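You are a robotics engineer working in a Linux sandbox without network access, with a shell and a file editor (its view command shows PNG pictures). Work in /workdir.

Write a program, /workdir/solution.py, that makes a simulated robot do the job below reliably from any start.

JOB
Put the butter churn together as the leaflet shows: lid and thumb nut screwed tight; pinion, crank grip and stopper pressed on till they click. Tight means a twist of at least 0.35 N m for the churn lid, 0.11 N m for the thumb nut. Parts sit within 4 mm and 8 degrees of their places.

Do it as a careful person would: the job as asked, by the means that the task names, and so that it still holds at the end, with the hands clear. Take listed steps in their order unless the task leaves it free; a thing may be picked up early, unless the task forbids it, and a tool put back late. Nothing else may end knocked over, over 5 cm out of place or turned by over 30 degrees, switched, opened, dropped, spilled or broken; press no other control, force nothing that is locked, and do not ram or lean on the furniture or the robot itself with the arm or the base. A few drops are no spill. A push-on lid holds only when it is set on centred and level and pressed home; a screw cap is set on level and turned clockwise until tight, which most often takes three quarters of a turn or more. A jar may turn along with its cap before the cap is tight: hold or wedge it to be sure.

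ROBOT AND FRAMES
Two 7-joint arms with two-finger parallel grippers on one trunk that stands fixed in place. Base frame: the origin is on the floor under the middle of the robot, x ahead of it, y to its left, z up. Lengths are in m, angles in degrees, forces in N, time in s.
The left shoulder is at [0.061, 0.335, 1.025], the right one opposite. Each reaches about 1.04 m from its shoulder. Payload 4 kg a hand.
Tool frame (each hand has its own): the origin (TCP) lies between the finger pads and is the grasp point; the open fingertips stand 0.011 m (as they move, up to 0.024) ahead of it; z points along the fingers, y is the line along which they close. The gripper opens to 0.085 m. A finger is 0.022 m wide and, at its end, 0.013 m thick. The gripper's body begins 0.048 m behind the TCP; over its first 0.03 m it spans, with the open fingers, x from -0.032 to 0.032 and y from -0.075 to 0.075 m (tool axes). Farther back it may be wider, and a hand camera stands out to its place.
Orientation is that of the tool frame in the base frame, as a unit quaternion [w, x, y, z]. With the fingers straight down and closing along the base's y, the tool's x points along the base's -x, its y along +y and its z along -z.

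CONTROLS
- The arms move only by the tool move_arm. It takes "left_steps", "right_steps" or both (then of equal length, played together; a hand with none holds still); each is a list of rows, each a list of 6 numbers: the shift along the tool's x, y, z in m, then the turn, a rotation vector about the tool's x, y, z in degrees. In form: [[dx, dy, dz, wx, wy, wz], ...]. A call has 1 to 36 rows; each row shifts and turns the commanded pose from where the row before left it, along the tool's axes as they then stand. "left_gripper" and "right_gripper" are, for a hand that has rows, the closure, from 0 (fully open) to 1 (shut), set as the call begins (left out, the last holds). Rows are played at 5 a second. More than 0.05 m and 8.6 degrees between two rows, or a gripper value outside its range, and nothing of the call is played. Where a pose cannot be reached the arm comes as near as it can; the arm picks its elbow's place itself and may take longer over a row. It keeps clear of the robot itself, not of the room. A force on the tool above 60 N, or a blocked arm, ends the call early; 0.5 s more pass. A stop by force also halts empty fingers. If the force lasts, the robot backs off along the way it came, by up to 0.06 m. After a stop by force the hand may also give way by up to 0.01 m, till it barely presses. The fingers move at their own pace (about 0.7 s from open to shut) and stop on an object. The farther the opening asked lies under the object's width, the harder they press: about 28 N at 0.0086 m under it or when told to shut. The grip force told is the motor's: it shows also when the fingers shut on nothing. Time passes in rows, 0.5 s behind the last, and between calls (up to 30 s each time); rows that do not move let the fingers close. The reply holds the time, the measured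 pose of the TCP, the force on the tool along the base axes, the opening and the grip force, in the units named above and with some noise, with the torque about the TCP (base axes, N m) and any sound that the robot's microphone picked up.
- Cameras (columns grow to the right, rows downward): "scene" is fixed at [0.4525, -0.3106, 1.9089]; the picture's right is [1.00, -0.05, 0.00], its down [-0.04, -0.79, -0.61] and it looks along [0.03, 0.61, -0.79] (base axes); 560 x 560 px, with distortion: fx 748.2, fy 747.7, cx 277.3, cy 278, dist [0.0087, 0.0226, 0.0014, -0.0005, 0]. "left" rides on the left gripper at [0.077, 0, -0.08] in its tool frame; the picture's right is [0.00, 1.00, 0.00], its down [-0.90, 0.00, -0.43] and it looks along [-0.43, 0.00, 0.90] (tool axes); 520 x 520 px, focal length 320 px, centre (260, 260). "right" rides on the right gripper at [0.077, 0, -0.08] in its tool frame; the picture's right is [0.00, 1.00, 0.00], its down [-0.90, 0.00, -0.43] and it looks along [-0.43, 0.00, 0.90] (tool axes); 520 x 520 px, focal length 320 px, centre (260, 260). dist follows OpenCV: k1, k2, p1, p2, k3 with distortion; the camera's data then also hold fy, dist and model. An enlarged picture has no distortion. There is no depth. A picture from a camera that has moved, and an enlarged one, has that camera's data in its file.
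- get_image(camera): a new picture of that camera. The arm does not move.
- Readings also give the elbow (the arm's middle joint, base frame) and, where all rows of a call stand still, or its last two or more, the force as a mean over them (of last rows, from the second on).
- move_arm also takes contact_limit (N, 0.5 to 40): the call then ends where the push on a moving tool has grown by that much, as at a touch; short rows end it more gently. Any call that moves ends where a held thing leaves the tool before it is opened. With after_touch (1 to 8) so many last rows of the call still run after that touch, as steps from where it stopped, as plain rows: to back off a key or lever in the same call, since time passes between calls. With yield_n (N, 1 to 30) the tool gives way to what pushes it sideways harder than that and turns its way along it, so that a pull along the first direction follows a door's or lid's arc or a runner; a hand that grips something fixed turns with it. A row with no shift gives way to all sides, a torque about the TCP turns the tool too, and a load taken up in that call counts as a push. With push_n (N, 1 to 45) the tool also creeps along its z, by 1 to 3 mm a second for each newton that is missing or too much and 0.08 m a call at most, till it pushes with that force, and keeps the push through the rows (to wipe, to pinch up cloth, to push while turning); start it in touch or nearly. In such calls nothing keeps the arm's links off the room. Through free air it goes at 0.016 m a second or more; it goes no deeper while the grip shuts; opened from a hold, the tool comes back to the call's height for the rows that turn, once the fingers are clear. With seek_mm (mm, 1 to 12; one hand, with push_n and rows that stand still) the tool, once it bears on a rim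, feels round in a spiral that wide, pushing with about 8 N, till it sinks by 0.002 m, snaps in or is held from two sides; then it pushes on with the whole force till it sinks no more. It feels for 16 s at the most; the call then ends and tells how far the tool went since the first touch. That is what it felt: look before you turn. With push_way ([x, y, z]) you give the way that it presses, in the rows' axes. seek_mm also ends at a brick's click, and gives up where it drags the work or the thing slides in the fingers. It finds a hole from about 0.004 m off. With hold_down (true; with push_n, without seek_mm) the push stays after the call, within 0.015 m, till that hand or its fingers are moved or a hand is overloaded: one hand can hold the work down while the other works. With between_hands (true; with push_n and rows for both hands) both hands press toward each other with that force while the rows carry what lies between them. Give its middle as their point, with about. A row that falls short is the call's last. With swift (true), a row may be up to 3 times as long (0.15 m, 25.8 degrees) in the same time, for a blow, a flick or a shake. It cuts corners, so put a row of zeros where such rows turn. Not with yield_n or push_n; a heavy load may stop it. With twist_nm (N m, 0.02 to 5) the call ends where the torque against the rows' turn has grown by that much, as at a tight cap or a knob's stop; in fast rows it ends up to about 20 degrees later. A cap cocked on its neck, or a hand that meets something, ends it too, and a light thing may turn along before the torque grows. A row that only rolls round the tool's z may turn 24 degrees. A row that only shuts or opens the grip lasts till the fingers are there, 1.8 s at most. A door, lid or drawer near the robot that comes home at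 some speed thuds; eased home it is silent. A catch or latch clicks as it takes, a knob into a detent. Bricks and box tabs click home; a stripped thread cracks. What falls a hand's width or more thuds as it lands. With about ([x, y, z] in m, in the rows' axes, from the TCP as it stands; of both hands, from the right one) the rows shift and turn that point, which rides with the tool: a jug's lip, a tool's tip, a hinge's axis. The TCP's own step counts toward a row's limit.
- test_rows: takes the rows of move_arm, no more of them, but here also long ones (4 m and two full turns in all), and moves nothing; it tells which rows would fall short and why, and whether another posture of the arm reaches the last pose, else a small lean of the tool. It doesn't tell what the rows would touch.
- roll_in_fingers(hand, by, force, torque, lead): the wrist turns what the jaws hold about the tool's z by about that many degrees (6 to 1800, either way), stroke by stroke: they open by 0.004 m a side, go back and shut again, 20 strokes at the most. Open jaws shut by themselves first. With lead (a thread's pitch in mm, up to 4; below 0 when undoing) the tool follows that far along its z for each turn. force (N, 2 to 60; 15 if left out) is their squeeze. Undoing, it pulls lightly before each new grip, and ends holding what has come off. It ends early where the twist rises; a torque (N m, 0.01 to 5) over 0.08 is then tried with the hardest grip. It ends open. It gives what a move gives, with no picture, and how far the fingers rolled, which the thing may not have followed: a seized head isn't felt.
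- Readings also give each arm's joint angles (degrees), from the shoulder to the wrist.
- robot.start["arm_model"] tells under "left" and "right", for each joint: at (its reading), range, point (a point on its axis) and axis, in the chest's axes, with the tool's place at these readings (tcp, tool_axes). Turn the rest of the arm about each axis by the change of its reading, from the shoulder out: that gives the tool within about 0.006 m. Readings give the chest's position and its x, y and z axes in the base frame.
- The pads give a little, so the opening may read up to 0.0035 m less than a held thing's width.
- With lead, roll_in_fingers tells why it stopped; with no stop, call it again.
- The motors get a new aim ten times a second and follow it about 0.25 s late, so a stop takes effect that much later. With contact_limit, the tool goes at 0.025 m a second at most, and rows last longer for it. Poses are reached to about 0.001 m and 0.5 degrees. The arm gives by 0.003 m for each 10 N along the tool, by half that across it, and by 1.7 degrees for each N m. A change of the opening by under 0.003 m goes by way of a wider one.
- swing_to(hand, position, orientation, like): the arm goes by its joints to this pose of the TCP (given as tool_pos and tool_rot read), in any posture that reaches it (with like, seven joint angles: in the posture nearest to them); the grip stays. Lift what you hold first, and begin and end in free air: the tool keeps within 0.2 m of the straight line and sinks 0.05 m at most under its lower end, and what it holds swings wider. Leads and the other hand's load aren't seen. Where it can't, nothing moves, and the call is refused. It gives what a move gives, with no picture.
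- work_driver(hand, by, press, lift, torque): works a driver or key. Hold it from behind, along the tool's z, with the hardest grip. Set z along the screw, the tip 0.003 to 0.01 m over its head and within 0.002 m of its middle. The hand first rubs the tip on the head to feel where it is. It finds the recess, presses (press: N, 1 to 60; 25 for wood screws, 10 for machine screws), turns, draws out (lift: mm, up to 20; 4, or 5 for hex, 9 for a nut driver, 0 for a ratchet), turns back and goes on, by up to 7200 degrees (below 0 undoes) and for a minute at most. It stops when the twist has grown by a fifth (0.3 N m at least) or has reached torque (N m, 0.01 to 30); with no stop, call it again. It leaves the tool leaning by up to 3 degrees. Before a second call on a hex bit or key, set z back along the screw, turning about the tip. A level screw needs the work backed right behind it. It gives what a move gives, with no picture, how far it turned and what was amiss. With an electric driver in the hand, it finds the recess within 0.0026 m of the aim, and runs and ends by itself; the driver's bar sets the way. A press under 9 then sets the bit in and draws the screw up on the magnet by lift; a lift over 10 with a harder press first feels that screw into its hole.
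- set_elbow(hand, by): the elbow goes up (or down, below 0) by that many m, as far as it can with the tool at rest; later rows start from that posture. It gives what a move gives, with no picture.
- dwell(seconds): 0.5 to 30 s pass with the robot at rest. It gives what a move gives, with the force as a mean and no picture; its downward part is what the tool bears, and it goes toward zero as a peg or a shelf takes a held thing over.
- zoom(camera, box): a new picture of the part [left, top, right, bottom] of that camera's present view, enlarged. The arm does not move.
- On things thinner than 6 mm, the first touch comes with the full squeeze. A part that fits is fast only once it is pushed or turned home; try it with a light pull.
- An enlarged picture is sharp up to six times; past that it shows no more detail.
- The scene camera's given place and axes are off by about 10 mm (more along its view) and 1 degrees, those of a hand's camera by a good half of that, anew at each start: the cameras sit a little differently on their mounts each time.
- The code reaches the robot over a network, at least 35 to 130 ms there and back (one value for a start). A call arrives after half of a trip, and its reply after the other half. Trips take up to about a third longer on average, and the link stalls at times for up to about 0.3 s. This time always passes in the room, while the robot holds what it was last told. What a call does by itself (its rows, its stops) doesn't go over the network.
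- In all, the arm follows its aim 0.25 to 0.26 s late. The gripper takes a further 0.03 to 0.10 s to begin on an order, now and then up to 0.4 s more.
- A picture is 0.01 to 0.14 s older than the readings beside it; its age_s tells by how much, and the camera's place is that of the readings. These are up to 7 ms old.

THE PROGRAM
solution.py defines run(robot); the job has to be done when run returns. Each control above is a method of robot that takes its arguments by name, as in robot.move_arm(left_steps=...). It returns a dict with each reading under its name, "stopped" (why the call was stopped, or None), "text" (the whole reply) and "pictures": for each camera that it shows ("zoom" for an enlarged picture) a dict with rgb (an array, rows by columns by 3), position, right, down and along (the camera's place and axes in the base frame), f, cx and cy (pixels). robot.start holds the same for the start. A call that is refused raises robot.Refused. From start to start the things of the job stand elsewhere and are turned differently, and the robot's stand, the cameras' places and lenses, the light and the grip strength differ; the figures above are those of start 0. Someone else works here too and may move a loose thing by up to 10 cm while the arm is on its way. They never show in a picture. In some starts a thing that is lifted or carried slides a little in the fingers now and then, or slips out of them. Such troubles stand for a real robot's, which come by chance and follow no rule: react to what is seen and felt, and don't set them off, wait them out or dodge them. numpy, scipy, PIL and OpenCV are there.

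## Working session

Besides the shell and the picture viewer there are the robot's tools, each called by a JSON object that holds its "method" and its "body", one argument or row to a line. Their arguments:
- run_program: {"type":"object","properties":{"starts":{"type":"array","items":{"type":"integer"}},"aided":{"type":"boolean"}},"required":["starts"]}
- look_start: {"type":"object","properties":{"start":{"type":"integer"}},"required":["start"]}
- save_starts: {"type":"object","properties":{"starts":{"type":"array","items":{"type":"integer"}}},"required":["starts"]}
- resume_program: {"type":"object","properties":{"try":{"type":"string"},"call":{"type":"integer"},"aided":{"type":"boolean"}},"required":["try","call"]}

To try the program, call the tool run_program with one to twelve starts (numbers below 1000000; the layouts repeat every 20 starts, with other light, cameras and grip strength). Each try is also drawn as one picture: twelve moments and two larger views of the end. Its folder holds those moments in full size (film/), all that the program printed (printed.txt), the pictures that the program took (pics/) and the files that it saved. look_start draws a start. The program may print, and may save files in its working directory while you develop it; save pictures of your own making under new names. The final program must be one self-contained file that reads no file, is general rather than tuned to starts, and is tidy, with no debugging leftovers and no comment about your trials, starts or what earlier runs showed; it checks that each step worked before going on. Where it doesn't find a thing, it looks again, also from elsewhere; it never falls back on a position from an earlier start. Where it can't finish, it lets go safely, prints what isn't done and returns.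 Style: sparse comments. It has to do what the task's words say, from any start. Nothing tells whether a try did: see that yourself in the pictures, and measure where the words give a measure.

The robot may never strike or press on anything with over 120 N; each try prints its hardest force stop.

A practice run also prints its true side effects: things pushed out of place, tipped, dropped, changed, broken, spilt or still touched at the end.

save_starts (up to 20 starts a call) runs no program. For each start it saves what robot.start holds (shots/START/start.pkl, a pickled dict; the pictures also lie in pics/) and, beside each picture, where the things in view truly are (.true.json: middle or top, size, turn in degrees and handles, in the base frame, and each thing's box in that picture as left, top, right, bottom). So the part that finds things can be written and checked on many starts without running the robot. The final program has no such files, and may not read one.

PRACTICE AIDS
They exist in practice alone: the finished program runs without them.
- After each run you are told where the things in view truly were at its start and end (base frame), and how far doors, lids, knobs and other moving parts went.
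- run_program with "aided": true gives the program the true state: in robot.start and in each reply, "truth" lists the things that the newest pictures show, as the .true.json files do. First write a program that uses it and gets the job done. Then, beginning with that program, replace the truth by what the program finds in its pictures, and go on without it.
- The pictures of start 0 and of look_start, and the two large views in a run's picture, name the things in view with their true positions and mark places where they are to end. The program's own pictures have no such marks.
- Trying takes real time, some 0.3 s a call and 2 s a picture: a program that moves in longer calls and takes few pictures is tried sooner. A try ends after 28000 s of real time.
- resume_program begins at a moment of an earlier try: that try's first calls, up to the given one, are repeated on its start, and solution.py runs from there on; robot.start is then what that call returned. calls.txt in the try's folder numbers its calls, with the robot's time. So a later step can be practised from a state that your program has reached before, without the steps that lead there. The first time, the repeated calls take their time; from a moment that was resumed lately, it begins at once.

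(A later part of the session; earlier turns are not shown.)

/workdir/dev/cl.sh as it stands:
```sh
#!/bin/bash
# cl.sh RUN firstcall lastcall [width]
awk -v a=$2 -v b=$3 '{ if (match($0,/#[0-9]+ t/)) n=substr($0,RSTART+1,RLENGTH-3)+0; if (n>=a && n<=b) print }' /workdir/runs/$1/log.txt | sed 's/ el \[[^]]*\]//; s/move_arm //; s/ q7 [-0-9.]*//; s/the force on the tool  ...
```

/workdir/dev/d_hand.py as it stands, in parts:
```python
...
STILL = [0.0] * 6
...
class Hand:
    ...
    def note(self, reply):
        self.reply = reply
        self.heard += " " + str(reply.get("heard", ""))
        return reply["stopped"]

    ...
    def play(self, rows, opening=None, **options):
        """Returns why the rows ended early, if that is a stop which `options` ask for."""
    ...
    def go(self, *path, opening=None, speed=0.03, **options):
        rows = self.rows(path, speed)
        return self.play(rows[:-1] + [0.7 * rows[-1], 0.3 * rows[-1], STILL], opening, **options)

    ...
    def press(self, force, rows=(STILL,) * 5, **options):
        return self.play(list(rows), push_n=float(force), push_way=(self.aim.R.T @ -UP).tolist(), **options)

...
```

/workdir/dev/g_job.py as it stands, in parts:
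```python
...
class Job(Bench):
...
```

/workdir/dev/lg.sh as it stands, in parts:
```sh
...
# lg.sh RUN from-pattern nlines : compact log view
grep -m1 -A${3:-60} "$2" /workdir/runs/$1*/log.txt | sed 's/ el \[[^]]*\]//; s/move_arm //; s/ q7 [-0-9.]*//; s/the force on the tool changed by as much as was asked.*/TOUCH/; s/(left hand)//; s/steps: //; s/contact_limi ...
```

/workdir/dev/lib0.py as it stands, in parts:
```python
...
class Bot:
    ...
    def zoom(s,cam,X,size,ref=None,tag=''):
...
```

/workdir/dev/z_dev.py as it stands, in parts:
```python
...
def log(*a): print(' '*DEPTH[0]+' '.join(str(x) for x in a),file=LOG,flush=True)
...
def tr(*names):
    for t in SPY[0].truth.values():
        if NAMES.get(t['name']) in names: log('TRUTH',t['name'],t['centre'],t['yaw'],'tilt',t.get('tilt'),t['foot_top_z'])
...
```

```bash
cd /workdir; dev/cl.sh 039_start99 360 420 | cut -c1-230; grep -n "heard" runs/039_start99/log.txt | cut -c1-200; sed -n 238,252p runs/039_start99/calls.txt | cut -c1-300; cat dev/z_dev.py
```

```text
 #361 t727.5 {8, cl: 6} (611.4,443.9,1002.9 yaw 3.3 tilt 2.5) F [-1.2, -0.3, 0.1] Tz 0.04 w 0.0259
 > slide_on (609.1,445.2,930.0 yaw 139.5 tilt 1.6) (609.4,444.7,950.0 yaw 139.5 tilt 1.6)
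  #362 t729.9 {9, cl: 6} (610.1,444.5,975.9 yaw 3.5 tilt 2.8) F [-0.3, 0.5, 1.9] Tz -0.01 w 0.0259 heard: snap
 < slide_on True 
> fasten grip
 #363 t730.9 {1, gripper: 0.554} (611.1,444.0,975.0 yaw 3.5 tilt 2.8) F [-0.4, -0.9, -0.1] Tz 0.01 w 0.0384
 #364 t732.7 {6} (614.1,442.4,1035.3 yaw 3.5 tilt 2.8) F [-0.4, -0.4, 0.0] Tz 0.0 w 0.0384
 locate grip Fit(609.3,445.3,929.5 yaw 140.2 tilt 1.6) s=0.61
 TRUTH churn jar [0.536, 0.544, 0.802] -57.0 tilt 0 [0.74, 0.865]
 TRUTH churn crank [0.59, 0.469, 0.934] -50.0 tilt 2 [0.916, 0.951]
 TRUTH crank grip [0.61, 0.445, 0.951] 155.0 tilt 2 [0.928, 0.973]
> pick stopper
 #366 t739.8 {30, gripper: 0.494} (317.5,674.1,835.6 yaw 9.6 tilt 0.3) F [0.5, -1.2, 0.3] Tz -0.01 w 0.0429
 locate stopper Fit(317.1,673.7,740.2 yaw 0.2 tilt 0.5) s=0.77
 locate stopper Fit(317.1,673.7,740.7 yaw 0.4 tilt 0.0) s=0.75
 AT stopper (317.1,673.7,740.7 yaw 0.4 tilt 0.0) mid [0.3172 0.6737 0.7547]
 TRUTH stopper [0.317, 0.674, 0.754] 66.0 tilt 0 [0.74, 0.768]
 #368 t741.7 {3, cl: 6} (317.4,674.6,816.4 yaw 9.6 tilt 0.3) F [-0.2, 0.3, 0.3] Tz 0.01 w 0.0429
 #369 t744.3 {10, cl: 6} (318.1,674.8,776.6 yaw 10.1 tilt 0.3) F [-0.3, 0.3, -0.3] Tz -0.02 w 0.0429
 #370 t745.5 {1, gripper: 1.0} (317.8,674.9,776.7 yaw 10.1 tilt 0.4) F [-0.1, 0.2, 1.0] Tz -0.01 w 0.0203
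 #371 t747.1 {5} (318.0,674.6,806.7 yaw 10.1 tilt 0.4) F [0.0, -0.2, -0.4] Tz 0.02 w 0.0203
 grip stopper s=0.80 skew 0.9 (-1.4,-0.0,-37.3 yaw -9.7 tilt 0.9) True
> set_on stopper
 #373 t752.9 {24} (580.9,479.8,1035.3 yaw -55.5 tilt 1.0) F [0.3, 0.3, -0.2] Tz -0.02 w 0.0203
 locate lid Fit(551.1,522.8,853.7 yaw -55.4 tilt 0.0) s=0.68
 grip stopper s=0.80 skew 1.0 (-1.3,0.1,-37.5 yaw -9.7 tilt 1.0) True
 #376 t755.7 {8} (533.9,548.5,954.6 yaw -55.5 tilt 1.0) F [-0.7, 0.5, 0.2] Tz 0.01 w 0.0203
 grip stopper s=0.76 skew 0.8 (-1.6,0.2,-37.2 yaw -9.7 tilt 0.8) True
 #378 t758.0 {8, cl: 6} (533.4,548.2,925.4 yaw -56.1 tilt 0.7) F [0.2, 0.6, 0.3] Tz -0.01 w 0.0203
 > slide_on (532.4,550.0,872.4 yaw -65.4 tilt 0.0) (532.4,550.0,882.4 yaw -65.4 tilt 0.0)
  #379 t760.0 {7, cl: 6} (532.5,548.1,908.8 yaw -56.0 tilt 0.9) F [-0.9, 2.0, 2.5] Tz -0.03 w 0.0203
  #380 t761.6 {5, push_n: 7.0} (532.6,548.8,907.9 yaw -56.0 tilt 0.9) F [-4.7, 1.0, 7.4] Tz -0.02 w 0.0203 heard: snap
 < slide_on True 
> fasten stopper
 #381 t763.2 {5, push_n: 1.0} (532.6,548.7,907.9 yaw -56.0 tilt 0.9) F [-1.8, 1.9, 1.4] Tz 0.0 w 0.0203
 #382 t764.2 {1, gripper: 0.62} (533.1,547.7,907.7 yaw -56.0 tilt 0.9) F [-0.5, 0.5, 0.4] Tz 0.01 w 0.0326
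 #383 t766.1 {6} (534.8,546.5,967.3 yaw -56.0 tilt 0.9) F [-0.4, -0.6, 0.2] Tz 0.01 w 0.0326
 locate stopper Fit(532.1,550.9,872.6 yaw -65.4 tilt 0.2) s=0.87
 TRUTH churn jar [0.536, 0.544, 0.802] -57.0 tilt 0 [0.74, 0.865]
 TRUTH stopper [0.532, 0.55, 0.885] 0.0 tilt 0 [0.871, 0.899]
> withdraw
 #385 t769.9 {15} (329.8,419.8,1101.2 yaw 0.0 tilt 0.2) F [-0.3, -1.0, 0.0] Tz 0.0 w 0.0326
EVENTS grip@249:T it does not click grip@261:T it does not click grip@273:T it does not click grip@286:T it does not click grip@298:T it does not click grip@310:T it does
RES 289 MB 66 s
219:  #133 t228.7 move_arm {steps: 8, contact_limit: 6} (548.0,523.0,928.5 yaw -47.9 tilt 0.4) F [-0.1, -0.2, 1.9] Tz 0.0 w 0.0187 q7 -112.3 el [0.28, 0.44, 1.37] heard: snap
545: #352 t714.0 move_arm {steps: 5} (610.6,445.3,1006.1 yaw -109.8 tilt 2.1) F [1.1, -0.5, -0.6] Tz 0.01 w 0.0259 q7 -52.8 el [0.32, 0.35, 1.36] heard: pop
557:  #362 t729.9 move_arm {steps: 9, contact_limit: 6} (610.1,444.5,975.9 yaw 3.5 tilt 2.8) F [-0.3, 0.5, 1.9] Tz -0.01 w 0.0259 q7 -155.3 el [0.35, 0.3, 1.33] heard: snap
586:  #380 t761.6 move_arm {steps: 5, push_n: 7.0} (532.6,548.8,907.9 yaw -56.0 tilt 0.9) F [-4.7, 1.0, 7.4] Tz -0.02 w 0.0203 q7 -85.7 el [0.31, 0.38, 1.36] heard: snap
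238 539.7 s move_arm
239 539.8 s zoom
240 542.0 s move_arm
241 544.5 s move_arm
242 546.1 s move_arm
243 547.7 s move_arm
244 549.3 s move_arm
245 550.9 s move_arm
246 552.6 s move_arm
247 553.6 s move_arm
248 555.4 s move_arm
249 555.5 s zoom
250 557.7 s move_arm
251 557.9 s zoom
252 559.7 s move_arm
# dev hooks
import sys, pickle, json, time, traceback, functools
np.set_printoptions(precision=4, suppress=True, linewidth=200)
NAMES={'stopper':'stopper','drive gear':'gear','pinion gear':'pinion','shaft bush':'bush','churn jar':'jar','churn crank':'crank','thumb nut':'nut','crank grip':'grip','churn lid':'lid','churn dasher':'dasher','dasher block':'block'}
LOG=open('log.txt','w'); DEPTH=[0]; SPY=[None]; SNAP=[]
def log(*a): print(' '*DEPTH[0]+' '.join(str(x) for x in a),file=LOG,flush=True)
def ps(p): return f'({p.p[0]*1e3:.1f},{p.p[1]*1e3:.1f},{p.p[2]*1e3:.1f} yaw {p.yaw:.1f} tilt {p.tilt:.1f})'
def fmt(v):
    if isinstance(v,Pose): return ps(v)
    if isinstance(v,Fit): return f'Fit{ps(v.pose)} s={v.score:.2f}'
    if isinstance(v,(float,np.floating)): return f'{v:.4f}'
    if isinstance(v,(tuple,list)): return '['+','.join(fmt(x) for x in v[:6])+']'
    if isinstance(v,(str,int,bool,np.bool_,type(None))) or isinstance(v,np.ndarray) and v.size<8: return str(v)
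    return type(v).__name__
def truepose(t):
    n=NAMES[t['name']]; R=spin(t['yaw']); p=np.array([*t['centre'][:2],t['foot_top_z'][0]])
    if n=='crank': p-=R[:,0]*.030
    if n=='jar': p+=R[:,0]*.0265
    return Pose(p,R)
class Spy:
    def __init__(s,r,n=0):
        s.r=r; s.start=r.start; s.last=r.start; s.Refused=r.Refused; s.n=n; s.truth={}; s.upd(r.start); SPY[0]=s
    def upd(s,r):
        for t in r.get('truth') or []: s.truth[t['name']]=t
    def __getattr__(s,k):
        def f(**a):
            s.n+=1
            r=s.last=getattr(s.r,k)(**a); s.upd(r)
            args={x:(len(y) if 'steps' in x else round(y,3) if isinstance(y,float) else y) for x,y in a.items() if x!='push_way'}
            if 'left_tool_pos' in r:
                w,x,y,z=r['left_tool_rot']; p=Pose(r['left_tool_pos'],Rotation.from_quat([x,y,z,w]).as_matrix()@FINGERS_DOWN)
                extra=[l for l in r['text'].split('\n') if not l.startswith(('t:','left_','right_','chest','left joints allow','right joints allow','stops so far','hardest'))]
                log(f"#{s.n} t{r['t']} {k}",str(args).replace("'",'').replace('left_',''),ps(p),'F',r['left_ft_force'],'Tz',r['left_wrist_torque'][2],'w',r['left_opening'],'q7',r['left_joint angles'][6],*(['Q5',r['left_joint angles'][4]] if abs(r['left_joint angles'][4])>90 else []),'el',np.round(r['left_elbow'],2).tolist(),*[e[:400] for e in extra])
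            return r
        return f
def trace(cls,*names):
    for n in names:
        def mk(f,n):
            @functools.wraps(f)
            def g(self,*a,**k):
                log('>',n,*[fmt(x) for x in a if not isinstance(x,View)]); DEPTH[0]+=1
                try: r=f(self,*a,**k)
                except Exception as e: DEPTH[0]-=1; log('!',n,repr(e)); raise
                DEPTH[0]-=1
                if r is not None: log('<',n,fmt(r),('in_hand '+ps(Pose(R=FINGERS_DOWN)@self.in_hand) if n=='check_grip' else ''))
                return r
            return g
        if hasattr(cls,n): setattr(cls,n,mk(getattr(cls,n),n))
_look=Hand.look
def look(self,*a,**k):
    v=_look(self,*a,**k); v.n=SPY[0].n; v.opening=self.opening; return v
Hand.look=look
_refine=refine
def refine(views,shape,pose,*a,**k):
    f=_refine(views,shape,pose,*a,**k)
    name=[n for n in SHAPES if SHAPES[n] is shape]
    for v in views:
        SNAP.append(dict(n=getattr(v,'n',0),name=name[0] if name else '?',guess=(pose.p,pose.R),pose=(f.pose.p,f.pose.R),cam=(v.pose.p,v.pose.R),score=f.score,opening=getattr(v,'opening',0),U=[m[0].project(f.pose(m[1])).astype('f2') for m in f.matches if m[0] is v]))
    return f
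def finish(): pickle.dump(SNAP,open('snap.pkl','wb'))
def tr(*names):
    for t in SPY[0].truth.values():
        if NAMES.get(t['name']) in names: log('TRUTH',t['name'],t['centre'],t['yaw'],'tilt',t.get('tilt'),t['foot_top_z'])
_locate=locate
def locate(view,shape,*a,**k):
    f=_locate(view,shape,*a,**k)
    if sys._getframe(1).f_code.co_name not in ('<genexpr>','calibrate'): log('locate',([n for n in SHAPES if SHAPES[n] is shape]+['tip'])[0],fmt(f))
    return f
_scan=Bench.scan
def scan(self,*a):
    r=[e for e in _scan(self,*a) if e[0]>0.25]; log('scan',*[f'{n}:{s:.2f}@{p(SHAPES[n].middle)[0]*1e3:.0f},{p(SHAPES[n].middle)[1]*1e3:.0f},t{p.tilt:.0f}#{v.n}' for s,n,p,v in r if s>0.25]); return r
Bench.scan=scan
def after(name,g):
    f=getattr(Job,name)
    def h(self,*a,**k):
        try: return f(self,*a,**k)
        finally: g(self,*a)
    setattr(Job,name,h)
def report(job,*names):
    for n in names:
        if n in job.at: log('AT',n,ps(job.at[n]),'mid',job.middle(n))
        tr(n)
def cal(job):
    json.dump(dict(mount=[job.hand.mount.p.tolist(),job.hand.mount.R.tolist()]),open('state_cal.json','w')); log('table',job.table)
    T={NAMES[k]:truepose(t) for k,t in SPY[0].truth.items() if k in NAMES}
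    log('SURVEY',*[f'{n}:{np.linalg.norm(p.p-T[n].p)*1e3:.1f}'+(f'/{wrap(p.yaw-T[n].yaw):.0f}' if SHAPES[n].period==360 else '') for n,p in job.at.items() if n in T])
after('sight',report); after('search',lambda j,*n: len(n)==1 and report(j,*n)); after('calibrate',cal); after('fasten',lambda j,n: tr(n,'jar',*['crank']*(n in('nut','grip'))))
after('check_grip',lambda j: j.held and log('grip',j.held,f's={j.grip_score:.2f} skew {j.skew:.1f}',ps(Pose(R=FINGERS_DOWN)@j.in_hand),j.well_held()))
trace(Job,'pick','set_on','fasten','put_down','find','search','slide_on','shaft_tip','withdraw','square_crank')
_advance=Job.advance
def advance(self,name):
    try: _advance(self,name)
    except Exception as e:
        EVENTS.append(f'{name}@{SPY[0].n}:{type(e).__name__[0]} {str(e)[:28]}')
        if not isinstance(e,(Trouble,GiveUp)): log(traceback.format_exc())
        raise
Job.advance=advance; EVENTS=[]
_run=run
def run(robot):
    robot=Spy(robot)
    try: _run(robot)
    except Exception: traceback.print_exc(); log(traceback.format_exc())
    finally: finish(); print(*EVENTS,sep='; '); log('EVENTS',*EVENTS); import resource; log('RES',resource.getrusage(0).ru_maxrss//1000,'MB',round(time.process_time()),'s')
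```

```bash
cd /workdir; grep -c "does not click" runs/03*/log.txt runs/02[5-8]*/log.txt | grep -v ":0"; ls runs/039_start99; cat dev/b2_parts.py
```

```text
runs/033_start50/log.txt:2
runs/034_start63/log.txt:2
runs/039_start99/log.txt:10
runs/027_start12/log.txt:2
calls.txt
film
film.png
log.txt
pics
printed.txt
snap.pkl
solution.py
state_cal.json
# ------------------------------------------------------------------- parts

SHAPES = {
    "jar": Shape([Lathe([(12.8, 5), (12.8, 30.4)], [(4.2, 5), (4.2, 26.1), (8.1, 30.4)]),
                  Lathe([(55.4, 72.4)], clear=True),
                  Lathe([(44.8, 125)], [(40.8, 125)], clear=True),
                  Lathe([(55.5, 3), (55.5, 92)], clear=True, smooth=True),
                  *glass_tube(7.2, (-60, 27), (-91, 27), (-100, 38), (-100, 74), (-91, 85), (-60, 85))],
                 360, middle=(0, 0, 64)),
    "block": Shape([Lathe([(27.9, 0), (27.9, 7.6), (15.9, 7.6), (15.9, 28)], [(4.5, 8), (4.5, 28)])]),
    "dasher": Shape([Lathe([(2.6, 0), (3.9, 1.5), (3.9, 160.7), (2.7, 162)])] + [
        box(62, 5.8, z, z + 24, R=spin(a)) for z, a in ((26, 0), (26, 90), (58, 45), (58, 135))], 90),
    "lid": Shape([Lathe([(50.1, 0), (50.1, 17.6), (15, 17.6), (15, 32.7)],
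                        [(47, 0), (46, 14), (8.1, 14), (8.1, 31.3), (9.4, 32.7)]),
                  Lathe([(12, 17.6), (12, 28.7)], [(7.4, 17.6), (7.4, 27.3), (8.7, 28.7)], at=(-33, 0, 0)),
                  Lathe([(10.9, 17.6), (10.9, 41.5), (4, 41.5), (4, 84), (3, 85)], at=(36.5, 0, 0)),
                  box(20, 21, 17.6, 32, at=(25, 0, 0))], 360),
    "bush": Shape([Lathe([(7.1, 0), (8.6, 1.5), (8.6, 12), (13.4, 12), (13.4, 20)], [(5.8, 0), (4.3, 1.5), (4.3, 20)])]),
    "pinion": Shape([Lathe([(9.35, 0), (9.35, 18.1), (8, 20)], [(5.7, 0), (4.1, 1.6), (4.1, 12)]),
                     *cog(10, 9.35, 11.1, 0.7, 0.24, 0, 8.1, bore=6)], 36),
    "gear": Shape([Lathe([(11, 8), (11, 25)], [(4.3, 8), (4.3, 25)]),
                   *cog(26, 24.7, 26.9, 0.79, 0.24, 0, 8, bore=4.3)], 360 / 26),
    "crank": Shape([Lathe([(11, 0), (11, 12)], [(5.3, 0), (4.2, 1), (4.2, 12)]),
                    Lathe([(10.9, 0), (10.9, 12), (4, 12), (4, 30.4), (2.4, 32)], at=(60, 0, 0)),
                    box(44, 13.4, 0.4, 11.4, at=(30, 0, 0))], 360),
    "nut": Shape([Lathe([(8.9, 0), (8.9, 8.9)], [(5.5, 0), (4, 1.5), (4, 8.9)]),
                  *cog(12, 12.85, 13.8, 0.98, 0.22, 8.9, 22)], 30),
    "grip": Shape([Lathe([(9.5, 0), (9.5, 21.7), (13, 29.1), (13, 38.5), (7.9, 44)], [(5.5, 0), (4.1, 1.5), (4.1, 20)])]),
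    "stopper": Shape([Lathe([(5.9, 0), (7.3, 1.5), (7.3, 10), (10.45, 10), (10.45, 26), (8.8, 28)])]),
}

# The top of the dasher's shaft as it shows from -x: only the far half of its rim stands out.
SHAFT_END = Shape([Lathe([(3.9, 148), (3.9, 159.8), (2.5, 162)], smooth=True),
                   Prism([3.9 * spin(a)[:2, 0] for a in range(-80, 81, 8)], 159.8, 159.8, upright_edges=False)])


class Part:
    """How a part is handled; lengths in mm, angles in degrees.

    hold:   the width between the pads, and the x and z of the fingertips on the upright part
    waist:  the same for the part that has fallen over, with the point that the pads are to cover
    slack:  how far it may sit askew and off centre in the fingers and still be fitted
    rights: the tilt from which it settles upright
    rests:  its other ways to lie, as turns about its own z and then about y
    """

    def __init__(self, hold, waist, slack, rights, rests):
        self.width, self.tips = hold[0] * MM, np.array([hold[1], 0, hold[2]]) * MM
        self.waist_width, self.waist = waist[0] * MM, np.array([waist[1], 0, waist[2]]) * MM
        self.skew, self.offset, self.rights = slack[0], slack[1] * MM, rights
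        self.rests = [turn((0, 1, 0), tilt) @ spin(roll) for roll, tilt in rests]
        self.lying = rests[0][1]


PARTS = {
    "dasher": Part((8, 0, 130), (8, 0, 140), (62, 99), -1, [(0, 102), (45, 78), (22, 90), (-22, 90)]),
    "lid": Part((30, 0, 20.5), (30, 0, 29), (5, 3), 40, [(0, 99)]),
    "bush": Part((26.8, 0, 13), (26.8, 0, 16), (20, 6), 12, [(0, 90), (0, 65), (0, 180)]),
    "pinion": Part((18.7, 0, 9.5), (18.7, 0, 14.5), (20, 6), 20, [(0, 90), (18, 90), (0, 180)]),
    "gear": Part((22, 0, 11), (50, 0, 4), (20, 6), 56, [(0, 130), (0, 90), (0, 180)]),
    "crank": Part((14, 25, 2), (8, 60, 27), (10, 8), 32, [(90, 90), (-90, 90)]),
    "nut": Part((27.7, 0, 10), (27.7, 0, 15.5), (4, 1.8), 16, [(0, 90), (15, 90), (0, 63), (15, 63), (0, 180)]),
    "grip": Part((26, 0, 24), (26, 0, 33), (35, 6), 8, [(0, 84), (0, 180)]),
    "stopper": Part((21, 0, 12), (21, 0, 18), (20, 6), 8, [(0, 90), (0, 180)]),
}
ORDER = tuple(PARTS)
PRESSED, SCREWED = ("pinion", "grip", "stopper"), ("lid", "nut")
LID_TWIST, NUT_TWIST = 0.5, 0.165
BLOCK_FOOT, LID_TIGHT, NUT_PITCH, NUT_TRAVEL = 8 * MM, 113 * MM, 1.25, 6.5 * MM

# What each part goes on, where it comes to rest in that thing's frame and how far it slides on (mm).
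SEATS = {"dasher": ("jar", (0, 0, 6.5), 24), "lid": ("jar", (0, 0, 118.5), 36), "bush": ("lid", (0, 0, 20.7), 35),
         "pinion": ("lid", (0, 0, 41), 15), "gear": ("lid", (36.5, 0, 41), 44), "crank": ("lid", (36.5, 0, 66), 19),
         "nut": ("lid", (36.5, 0, 85), 0), "grip": ("crank", (60, 0, 12), 20), "stopper": ("lid", (-33, 0, 18.7), 10)}

# The radius of each thing's patch in a picture (mm), and the least and most of its `colour_of`.
LOOKS = {"jar": (66, (-0.1, -0.06, -9, -9), (0.02, 0.06, 9, 9)),
         "dasher": (34, (0.1, 0.18, -9, -9), (0.26, 0.42, 9, 9)),
         "lid": (50, (-0.35, -0.9, -9, -9), (0.0, -0.25, 9, 9)),
         "bush": (17, (-0.05, -0.06, 0.05, -9), (0.06, 0.08, 9, 9)),
         "pinion": (15, (0.0, 0.05, -0.7, -9), (0.3, 1.0, 9, -0.3)),
         "gear": (29, (0.3, 0.0, -9, -9), (9, 0.9, 9, 9)),
         "crank": (15, (-0.06, -0.06, -9, -9), (0.07, 0.09, 9, 9)),
         "nut": (17, (-0.04, -0.06, -9, -9), (0.1, 0.1, -0.4, 9)),
         "grip": (17, (0.2, 0.26, -9, -9), (0.36, 0.46, -0.5, 9)),
         "stopper": (15, (0.08, 0.58, -0.4, -0.15), (0.32, 9, 9, 9))}
```

```bash
cd /workdir; for r in 033_start50 034_start63 027_start12; do echo == $r; n=$(grep -n "does not click" runs/$r/log.txt | head -1 | cut -d: -f1); sed -n "$((n-17)),$((n+14))p" runs/$r/log.txt | sed 's/ el \[[^]]*\]//; s/move_arm //; s/ q7 [-0-9.]*//; s/steps: //' | cut -c1-170; done; grep -h "heard" runs/03[3-9]*/log.txt | sed 's/.*heard: //' | sort | uniq -c
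```

```text
== 033_start50
 #297 t567.3 {8, contact_limit: 6} (677.1,464.2,1003.4 yaw -29.1 tilt 6.8) F [-0.3, 0.0, -0.2] Tz 0.03 w 0.0255
 > slide_on (677.9,464.1,929.9 yaw 21.2 tilt 1.6) (678.4,463.8,949.9 yaw 21.2 tilt 1.6)
  #298 t568.7 {9, contact_limit: 6} (677.5,464.0,997.4 yaw -29.1 tilt 6.8) F [-0.5, 0.1, 1.7] Tz -0.03 w 0.0255 stopped in row 4 (left hand): the force on the tool change
  #299 t570.3 {5, push_n: 7.0} (677.7,464.2,996.8 yaw -29.3 tilt 6.9) F [-0.7, 0.2, 7.4] Tz 0.01 w 0.0255
  #300 t584.5 {5, push_n: 8.0, seek_mm: 3} (676.5,463.7,986.9 yaw -30.3 tilt 6.7) F [-0.2, 0.7, 2.4] Tz 0.03 w 0.0255 the left tool went since the first touch: [-0.0014, 
  #301 t585.8 {5, contact_limit: 6} (676.6,463.9,986.4 yaw -29.3 tilt 6.8) F [-0.3, 1.0, 2.6] Tz -0.01 w 0.0255 stopped in row 4 (left hand): the force on the tool change
  #302 t587.4 {5, push_n: 7.0} (676.7,463.9,985.4 yaw -29.3 tilt 6.9) F [-0.6, 0.7, 4.6] Tz -0.01 w 0.0255
 < slide_on True 
> fasten grip
 #303 t588.9 {5, push_n: 7.0} (677.3,463.7,984.8 yaw -29.3 tilt 6.9) F [0.4, -0.1, 6.6] Tz -0.04 w 0.0255
 #304 t590.5 {5, push_n: 12.0} (677.8,463.9,983.9 yaw -29.4 tilt 7.2) F [-0.1, -0.1, 11.1] Tz -0.01 w 0.0255
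 #305 t592.0 {5, push_n: 18.0} (678.8,462.8,980.7 yaw -29.5 tilt 7.7) F [1.7, -1.1, 15.0] Tz 0.01 w 0.0255
 #306 t593.6 {5, push_n: 1.0} (678.0,462.1,981.8 yaw -29.0 tilt 7.0) F [1.6, -0.3, 2.2] Tz -0.02 w 0.0255
 #307 t594.6 {1, gripper: 0.559} (676.3,463.7,980.9 yaw -29.1 tilt 7.0) F [0.3, -0.5, -0.1] Tz 0.0 w 0.0382
 TRUTH churn jar [0.577, 0.521, 0.802] -29.0 tilt 0 [0.74, 0.865]
 TRUTH churn crank [0.658, 0.475, 0.934] -31.0 tilt 2 [0.916, 0.951]
 TRUTH crank grip [0.684, 0.459, 0.952] 47.0 tilt 2 [0.93, 0.975]
! fasten Trouble('it does not click')
> fasten grip
 #308 t596.1 {4} (673.2,465.4,1010.8 yaw -29.0 tilt 6.8) F [-0.8, -0.2, -0.1] Tz 0.05 w 0.0382
 #309 t598.1 {7, gripper: 0.435} (672.8,470.3,1041.9 yaw -49.7 tilt 6.5) F [0.9, 0.1, -0.2] Tz 0.01 w 0.0484
 locate grip Fit(683.4,460.7,931.1 yaw 21.1 tilt 2.2) s=0.65
 AT grip (683.4,460.7,931.1 yaw 21.1 tilt 2.2) mid [0.6842 0.4602 0.953 ]
 TRUTH crank grip [0.684, 0.459, 0.952] 47.0 tilt 2 [0.93, 0.975]
 #311 t600.1 {3, contact_limit: 6} (680.2,466.3,1019.8 yaw -49.8 tilt 6.0) F [0.9, 0.5, 0.5] Tz 0.02 w 0.0484
 #312 t602.9 {11, contact_limit: 6} (682.3,461.8,979.6 yaw -49.8 tilt 5.6) F [0.4, -0.2, -0.1] Tz 0.0 w 0.0484
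 #313 t604.0 {1, gripper: 1.0} (682.3,461.9,979.7 yaw -49.8 tilt 5.6) F [0.0, 0.6, 0.9] Tz 0.01 w 0.0256
 #314 t605.8 {5, push_n: 7.0} (682.6,461.3,977.1 yaw -50.0 tilt 5.6) F [1.1, -0.5, 6.8] Tz 0.02 w 0.0256 heard: snap
 #315 t607.4 {5, push_n: 1.0} (682.3,461.7,977.9 yaw -50.0 tilt 5.8) F [0.1, 0.5, 0.7] Tz 0.0 w 0.0256
 #316 t608.3 {1, gripper: 0.558} (682.5,461.8,977.1 yaw -50.0 tilt 5.8) F [1.1, -0.8, 0.6] Tz 0.02 w 0.0377
 #317 t610.1 {6} (679.7,466.9,1036.8 yaw -49.8 tilt 5.8) F [0.0, 0.7, 0.0] Tz -0.01 w 0.0377
 locate grip Fit(684.0,460.5,929.7 yaw 21.1 tilt 1.9) s=0.66
== 034_start63
 #282 t575.5 {8} (494.1,503.4,949.7 yaw -46.2 tilt 0.5) F [0.1, 0.3, -0.2] Tz 0.0 w 0.0208
 grip stopper s=0.78 skew 0.1 (1.6,0.2,-33.9 yaw -9.9 tilt 0.1) True
 #284 t577.8 {8, contact_limit: 6} (492.2,502.8,919.5 yaw -46.1 tilt 0.3) F [0.7, -0.7, 0.8] Tz -0.02 w 0.0208
 > slide_on (494.6,502.3,871.9 yaw -56.0 tilt 0.0) (494.6,502.3,881.9 yaw -56.0 tilt 0.0)
  #285 t579.7 {7, contact_limit: 6} (493.6,503.9,905.3 yaw -46.1 tilt 0.4) F [0.9, 2.2, 2.7] Tz -0.01 w 0.0208
  #286 t581.3 {5, push_n: 7.0} (493.6,503.9,905.3 yaw -46.1 tilt 0.4) F [1.3, 1.5, 5.6] Tz 0.01 w 0.0208
 < slide_on True 
> fasten stopper
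 #287 t582.9 {5, push_n: 7.0} (493.6,503.9,905.2 yaw -46.2 tilt 0.5) F [1.0, 0.6, 6.6] Tz 0.02 w 0.0208
 #288 t584.5 {5, push_n: 12.0} (493.5,503.9,905.1 yaw -46.2 tilt 0.7) F [-1.4, 0.8, 13.2] Tz 0.0 w 0.0208
 #289 t586.1 {5, push_n: 18.0} (493.5,503.9,905.1 yaw -46.2 tilt 0.8) F [-3.3, 0.8, 17.9] Tz -0.01 w 0.0208
 #290 t587.7 {5, push_n: 1.0} (493.1,503.7,905.4 yaw -46.2 tilt 0.2) F [1.5, 2.8, 0.6] Tz 0.02 w 0.0208
 #291 t588.6 {1, gripper: 0.614} (492.6,503.4,904.9 yaw -46.2 tilt 0.1) F [0.2, -0.4, 0.3] Tz 0.01 w 0.0326
 #292 t590.2 {5} (492.6,503.0,964.7 yaw -46.2 tilt 0.3) F [0.1, -0.1, -0.1] Tz 0.02 w 0.0326
 locate stopper Fit(493.4,502.7,872.4 yaw -55.7 tilt 0.3) s=0.78
 TRUTH churn jar [0.499, 0.497, 0.802] -45.0 tilt 0 [0.74, 0.865]
 TRUTH stopper [0.495, 0.503, 0.885] 19.0 tilt 0 [0.871, 0.899]
! fasten Trouble('it does not click')
> fasten stopper
 #294 t593.1 {9, gripper: 0.494} (482.6,505.5,968.9 yaw -19.9 tilt 7.3) F [-0.8, 0.4, -0.4] Tz -0.02 w 0.0429
 locate stopper Fit(492.3,502.8,873.0 yaw -55.7 tilt 0.8) s=0.85
 AT stopper (492.3,502.8,873.0 yaw -55.7 tilt 0.8) mid [0.4925 0.5026 0.887 ]
 TRUTH stopper [0.495, 0.503, 0.885] 19.0 tilt 0 [0.871, 0.899]
 #296 t594.9 {3, contact_limit: 6} (484.7,504.2,948.4 yaw -19.9 tilt 7.0) F [0.2, -0.8, 0.7] Tz 0.01 w 0.0429
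 #297 t597.5 {10, contact_limit: 6} (489.2,503.5,910.7 yaw -19.9 tilt 7.0) F [0.0, 0.9, 0.7] Tz -0.01 w 0.0429
 #298 t598.6 {1, gripper: 1.0} (489.5,503.8,909.9 yaw -19.9 tilt 7.1) F [0.5, 1.7, 0.1] Tz 0.0 w 0.0211 heard: snap
 #299 t599.6 {1, gripper: 0.611} (489.5,503.1,909.7 yaw -19.9 tilt 7.5) F [-1.0, 0.3, -0.5] Tz 0.0 w 0.0336
 #300 t601.4 {6} (482.9,505.5,969.2 yaw -19.9 tilt 7.5) F [0.6, -1.0, -0.1] Tz -0.02 w 0.0336
 locate stopper Fit(492.7,502.7,872.2 yaw -55.7 tilt 0.2) s=0.82
 TRUTH churn jar [0.499, 0.497, 0.802] -45.0 tilt 0 [0.74, 0.865]
 TRUTH stopper [0.495, 0.503, 0.885] 19.0 tilt 0 [0.871, 0.899]
> withdraw
== 027_start12
 #337 t666.1 {9} (485.3,516.0,950.2 yaw -36.6 tilt 1.2) F [0.1, 0.2, 0.1] Tz 0.0 w 0.0208
 grip stopper s=0.75 skew 0.9 (0.1,-0.6,-34.3 yaw -0.4 tilt 0.9) True
 #339 t668.4 {8, contact_limit: 6} (485.4,516.8,921.8 yaw -36.6 tilt 0.8) F [-0.7, 0.6, 0.4] Tz 0.02 w 0.0208
 > slide_on (484.5,515.6,871.6 yaw -37.0 tilt 0.0) (484.5,515.6,881.6 yaw -37.0 tilt 0.0)
  #340 t669.8 {7, contact_limit: 6} (486.0,516.3,914.2 yaw -36.6 tilt 0.8) F [-0.5, 0.5, 0.8] Tz -0.02 w 0.0208 stopped in row 4 (left hand): the force on the tool change
  #341 t671.4 {5, push_n: 7.0} (485.4,516.0,913.1 yaw -36.7 tilt 0.7) F [-0.9, -2.4, 5.5] Tz 0.02 w 0.0208
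  #342 t672.6 {6, contact_limit: 6} (484.7,515.6,911.4 yaw -36.7 tilt 0.8) F [-1.3, -2.5, 0.5] Tz 0.0 w 0.0208 stopped in row 3 (left hand): the force on the tool changed
  #343 t674.2 {5, push_n: 7.0} (485.0,516.4,905.1 yaw -36.6 tilt 1.1) F [-1.2, -1.2, 3.3] Tz 0.03 w 0.0208
 < slide_on True 
> fasten stopper
 #344 t675.8 {5, push_n: 7.0} (485.0,516.5,905.1 yaw -36.6 tilt 1.0) F [-2.7, -1.5, 5.0] Tz 0.03 w 0.0208
 #345 t677.3 {5, push_n: 12.0} (485.0,516.6,905.0 yaw -36.7 tilt 0.9) F [-3.0, -3.1, 11.5] Tz -0.06 w 0.0208
 #346 t678.9 {5, push_n: 18.0} (485.1,516.6,905.0 yaw -36.7 tilt 0.9) F [-4.9, -2.6, 17.1] Tz -0.03 w 0.0208
 #347 t680.5 {5, push_n: 1.0} (485.0,516.5,905.2 yaw -36.6 tilt 1.1) F [-1.0, -1.2, -0.3] Tz 0.03 w 0.0208
 #348 t681.4 {1, gripper: 0.614} (485.0,516.5,905.2 yaw -36.6 tilt 1.1) F [-0.4, -0.2, -0.7] Tz 0.0 w 0.0321
 TRUTH churn jar [0.49, 0.513, 0.802] -40.0 tilt 0 [0.74, 0.865]
 TRUTH stopper [0.484, 0.517, 0.885] -11.0 tilt 0 [0.871, 0.899]
! fasten Trouble('it does not click')
> fasten stopper
 #349 t683.3 {4} (484.6,515.5,950.5 yaw -36.6 tilt 1.1) F [-0.2, 1.0, -1.0] Tz -0.03 w 0.0321
 #350 t685.2 {7, gripper: 0.494} (484.1,515.6,967.1 yaw -59.9 tilt 0.3) F [-0.5, 0.4, -1.2] Tz 0.0 w 0.0433
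 locate stopper Fit(484.2,518.7,872.8 yaw -37.3 tilt 0.9) s=0.85
 AT stopper (484.2,518.7,872.8 yaw -37.3 tilt 0.9) mid [0.4844 0.5185 0.8868]
 TRUTH stopper [0.484, 0.517, 0.885] -11.0 tilt 0 [0.871, 0.899]
 #352 t687.1 {3, contact_limit: 6} (484.9,518.5,948.0 yaw -59.9 tilt 0.8) F [0.0, 0.7, 0.7] Tz 0.01 w 0.0433
 #353 t689.7 {10, contact_limit: 6} (484.5,518.4,908.3 yaw -59.9 tilt 0.9) F [-0.1, 0.0, -0.5] Tz 0.0 w 0.0433
 #354 t690.8 {1, gripper: 1.0} (483.7,517.7,908.4 yaw -60.0 tilt 0.9) F [-2.9, -1.1, 1.4] Tz -0.01 w 0.0207 heard: snap
 #355 t691.8 {1, gripper: 0.615} (484.8,517.9,908.3 yaw -60.0 tilt 0.9) F [-0.1, 0.9, 0.1] Tz 0.01 w 0.0326
 #356 t693.4 {5} (486.0,517.4,968.3 yaw -60.0 tilt 0.9) F [-0.3, 0.0, -0.2] Tz 0.0 w 0.0326
 locate stopper Fit(484.5,518.2,872.3 yaw -37.0 tilt 0.3) s=0.79
 TRUTH churn jar [0.49, 0.513, 0.802] -40.0 tilt 0 [0.74, 0.865]
 TRUTH stopper [0.484, 0.517, 0.885] -11.0 tilt 0 [0.871, 0.899]
      1 pop
    139 snap
      1 snap stopped in row 3 (left hand): the force on the tool changed by as much as was asked; the commanded pose now lies on the row's line, as far along as the tool got
      1 snap stopped in row 4 (left hand): the force on the tool changed by as much as was asked; the commanded pose now lies on the row's line, as far along as the tool got
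      1 snap stopped in row 6 (left hand): the force on the tool changed by as much as was asked; the commanded pose now lies on the row's line, as far along as the tool got
      2 snap stopped in row 7 (left hand): the force on the tool changed by as much as was asked; the commanded pose now lies on the row's line, as far along as the tool got
      3 snap stopped in row 8 (left hand): the force on the tool changed by as much as was asked; the commanded pose now lies on the row's line, as far along as the tool got
```

```bash
cd /workdir; rm -rf runs/03*/pics; cat dev/mk.py; cat dev/e0.py; cat dev/e15.py
cat > dev/e16.py <<'EOF'
_ph=Job.press_home
def press_home(self):
    hand=self.hand
    for force in (7, 12, 18):
        if not self.clicked: hand.press(force)
    hand.press(1)
    log('PULL',self.held)
    base=hand.aim
    hand.note(self.robot.dwell(seconds=1))
    for k in range(1,7):
        hand.play([[0,0,-0.0015,0,0,0]]+[STILL]*5)
        tr(self.held,'jar','dasher')
        if 'pop' in hand.reply.get('heard',''): break
    r=self.robot.zoom(camera='left',box=[100,100,400,400]); log('ZOOMKEYS',list(r.keys()),r['text'][:300])
    tr(self.held,'jar','dasher')
    hand.go(base,speed=0.005,contact_limit=6)
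    _ph(self)
Job.press_home=press_home
EOF
dev/mk.py e16.py
```

```text
#!/usr/bin/env python3
# mk.py main.py [state.json]  -> solution.py ; mk.py final
import sys,os
os.chdir('/workdir/dev')
src=''.join(open(f).read() for f in ['a_geom.py','b_shapes.py','b2_parts.py','c_vision.py','c2_search.py','d_hand.py','f_bench.py','g_job.py'] if os.path.exists(f))
if sys.argv[1]!='final':
    src+=open('z_dev.py').read()
    if len(sys.argv)>2: src+='STATE=json.loads(%r)\n'%open(os.path.join('/workdir',sys.argv[2])).read(); import json; print('call',json.load(open(os.path.join('/workdir',sys.argv[2])))['n'])
    src+=open(sys.argv[1]).read()
open('/workdir/solution.py','w').write(src.rstrip()+'\n'); compile(src,'s','exec')
_sq=Job.square_crank
def sq(self):
    ang=[-110,120,-170][int(self.at['jar'].p[0]*1e4)%3]; log('STRESS turn crank',ang)
    self.seat=lambda n: Job.seat(self,n) @ Pose(R=spin(ang*(n=='crank')))
    try: _sq(self)
    finally: del self.seat
    tr('crank'); _sq(self)
Job.square_crank=sq
```

{"method": "run_program", "body": {
  "starts": [100,101,102],
  "aided": true
}}

```text
start 100: the program ran to its end; ended at 677 s after 333 calls; force stops 0; side effects: none; picture: runs/040_start100/film.png
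truly, at the start (base frame, m): churn jar middle [0.559, 0.545, 0.802], turned -41.0 degrees; churn dasher middle [0.431, 0.673, 0.829], turned 10.0 degrees; shaft bush middle [0.323, 0.51, 0.75], turned 50.0 degrees; drive gear middle [0.275, 0.688, 0.752], turned 51.0 degrees; churn crank middle [0.519, 0.332, 0.756], turned -53.0 degrees; churn lid middle [0.679, 0.374, 0.782], turned -22.0 degrees; pinion gear middle [0.406, 0.561, 0.75], turned 73.0 degrees; thumb nut middle [0.602, 0.255, 0.751], turned 55.0 degrees; crank grip middle [0.802, 0.265, 0.762], turned 57.0 degrees; stopper middle [0.377, 0.773, 0.754], turned 35.0 degrees; dasher block middle [0.431, 0.673, 0.754], turned 10.0 degrees; churn leaflet middle [0.736, 0.722, 0.873], turned -66.0 degrees
truly, at the end (base frame, m): churn jar middle [0.568, 0.547, 0.802], turned -46.0 degrees; churn dasher middle [0.587, 0.528, 0.828], turned -15.0 degrees; shaft bush middle [0.587, 0.528, 0.883], turned 40.0 degrees; drive gear middle [0.612, 0.502, 0.906], turned 13.0 degrees; churn crank middle [0.633, 0.48, 0.934], turned -45.0 degrees; churn lid middle [0.587, 0.528, 0.896], turned -47.0 degrees; pinion gear middle [0.587, 0.528, 0.904], turned 34.0 degrees; thumb nut middle [0.612, 0.502, 0.942], turned -61.0 degrees; crank grip middle [0.655, 0.459, 0.951], turned 72.0 degrees; stopper middle [0.564, 0.553, 0.885], turned -20.0 degrees; dasher block middle [0.431, 0.673, 0.754], turned 10.0 degrees
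The churn is put together.
lid@86:T the churn is not where it wa; lid@98:T the churn is not where it wa; nut@225:T it has slid in the fingers

start 101: the program ran to its end; ended at 671 s after 350 calls; force stops 0; side effects: none; picture: runs/040_start101/film.png
truly, at the start (base frame, m): churn jar middle [0.516, 0.508, 0.802], turned -27.0 degrees; churn dasher middle [0.478, 0.706, 0.829], turned 63.0 degrees; shaft bush middle [0.437, 0.431, 0.75], turned 46.0 degrees; drive gear middle [0.308, 0.642, 0.752], turned 51.0 degrees; churn crank middle [0.533, 0.284, 0.756], turned -44.0 degrees; churn lid middle [0.701, 0.391, 0.782], turned -45.0 degrees; pinion gear middle [0.339, 0.543, 0.75], turned 77.0 degrees; thumb nut middle [0.651, 0.267, 0.751], turned 40.0 degrees; crank grip middle [0.79, 0.261, 0.762], turned 10.0 degrees; stopper middle [0.451, 0.785, 0.754], turned 11.0 degrees; dasher block middle [0.478, 0.706, 0.754], turned 63.0 degrees
truly, at the end (base frame, m): churn jar middle [0.52, 0.505, 0.802], turned -32.0 degrees; churn dasher middle [0.543, 0.491, 0.828], turned 39.0 degrees; shaft bush middle [0.543, 0.491, 0.883], turned 30.0 degrees; drive gear middle [0.573, 0.473, 0.906], turned 11.0 degrees; churn crank middle [0.599, 0.457, 0.934], turned -33.0 degrees; churn lid middle [0.543, 0.491, 0.896], turned -30.0 degrees; pinion gear middle [0.543, 0.491, 0.904], turned 61.0 degrees; thumb nut middle [0.574, 0.473, 0.942], turned -51.0 degrees; crank grip middle [0.625, 0.44, 0.951], turned 26.0 degrees; stopper middle [0.513, 0.508, 0.885], turned -31.0 degrees
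The churn is put together.
nut@230:T it has slid in the fingers

start 102: the program ran to its end; ended at 715 s after 334 calls; force stops 0; side effects: none; picture: runs/040_start102/film.png
truly, at the start (base frame, m): churn jar middle [0.533, 0.497, 0.802], turned -62.0 degrees; churn dasher middle [0.475, 0.668, 0.829], turned 35.0 degrees; shaft bush middle [0.375, 0.423, 0.75], turned 69.0 degrees; drive gear middle [0.305, 0.639, 0.752], turned 49.0 degrees; churn crank middle [0.527, 0.314, 0.756], turned -18.0 degrees; churn lid middle [0.735, 0.368, 0.782], turned -18.0 degrees; pinion gear middle [0.352, 0.524, 0.75], turned 44.0 degrees; thumb nut middle [0.601, 0.357, 0.751], turned 57.0 degrees; crank grip middle [0.585, 0.256, 0.762], turned 69.0 degrees; stopper middle [0.275, 0.698, 0.754], turned 52.0 degrees; dasher block middle [0.475, 0.668, 0.754], turned 35.0 degrees; churn leaflet middle [0.826, 0.624, 0.873], turned -35.0 degrees
truly, at the end (base frame, m): churn jar middle [0.537, 0.495, 0.802], turned -64.0 degrees; churn dasher middle [0.549, 0.472, 0.828], turned 7.0 degrees; shaft bush middle [0.549, 0.472, 0.883], turned 32.0 degrees; drive gear middle [0.565, 0.44, 0.906], turned 1.0 degrees; churn crank middle [0.58, 0.413, 0.934], turned -60.0 degrees; churn lid middle [0.549, 0.471, 0.896], turned -63.0 degrees; pinion gear middle [0.549, 0.472, 0.904], turned 2.0 degrees; thumb nut middle [0.565, 0.439, 0.942], turned 172.0 degrees; crank grip middle [0.595, 0.387, 0.951], turned 88.0 degrees; stopper middle [0.533, 0.502, 0.885], turned -29.0 degrees
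The churn is put together.
```

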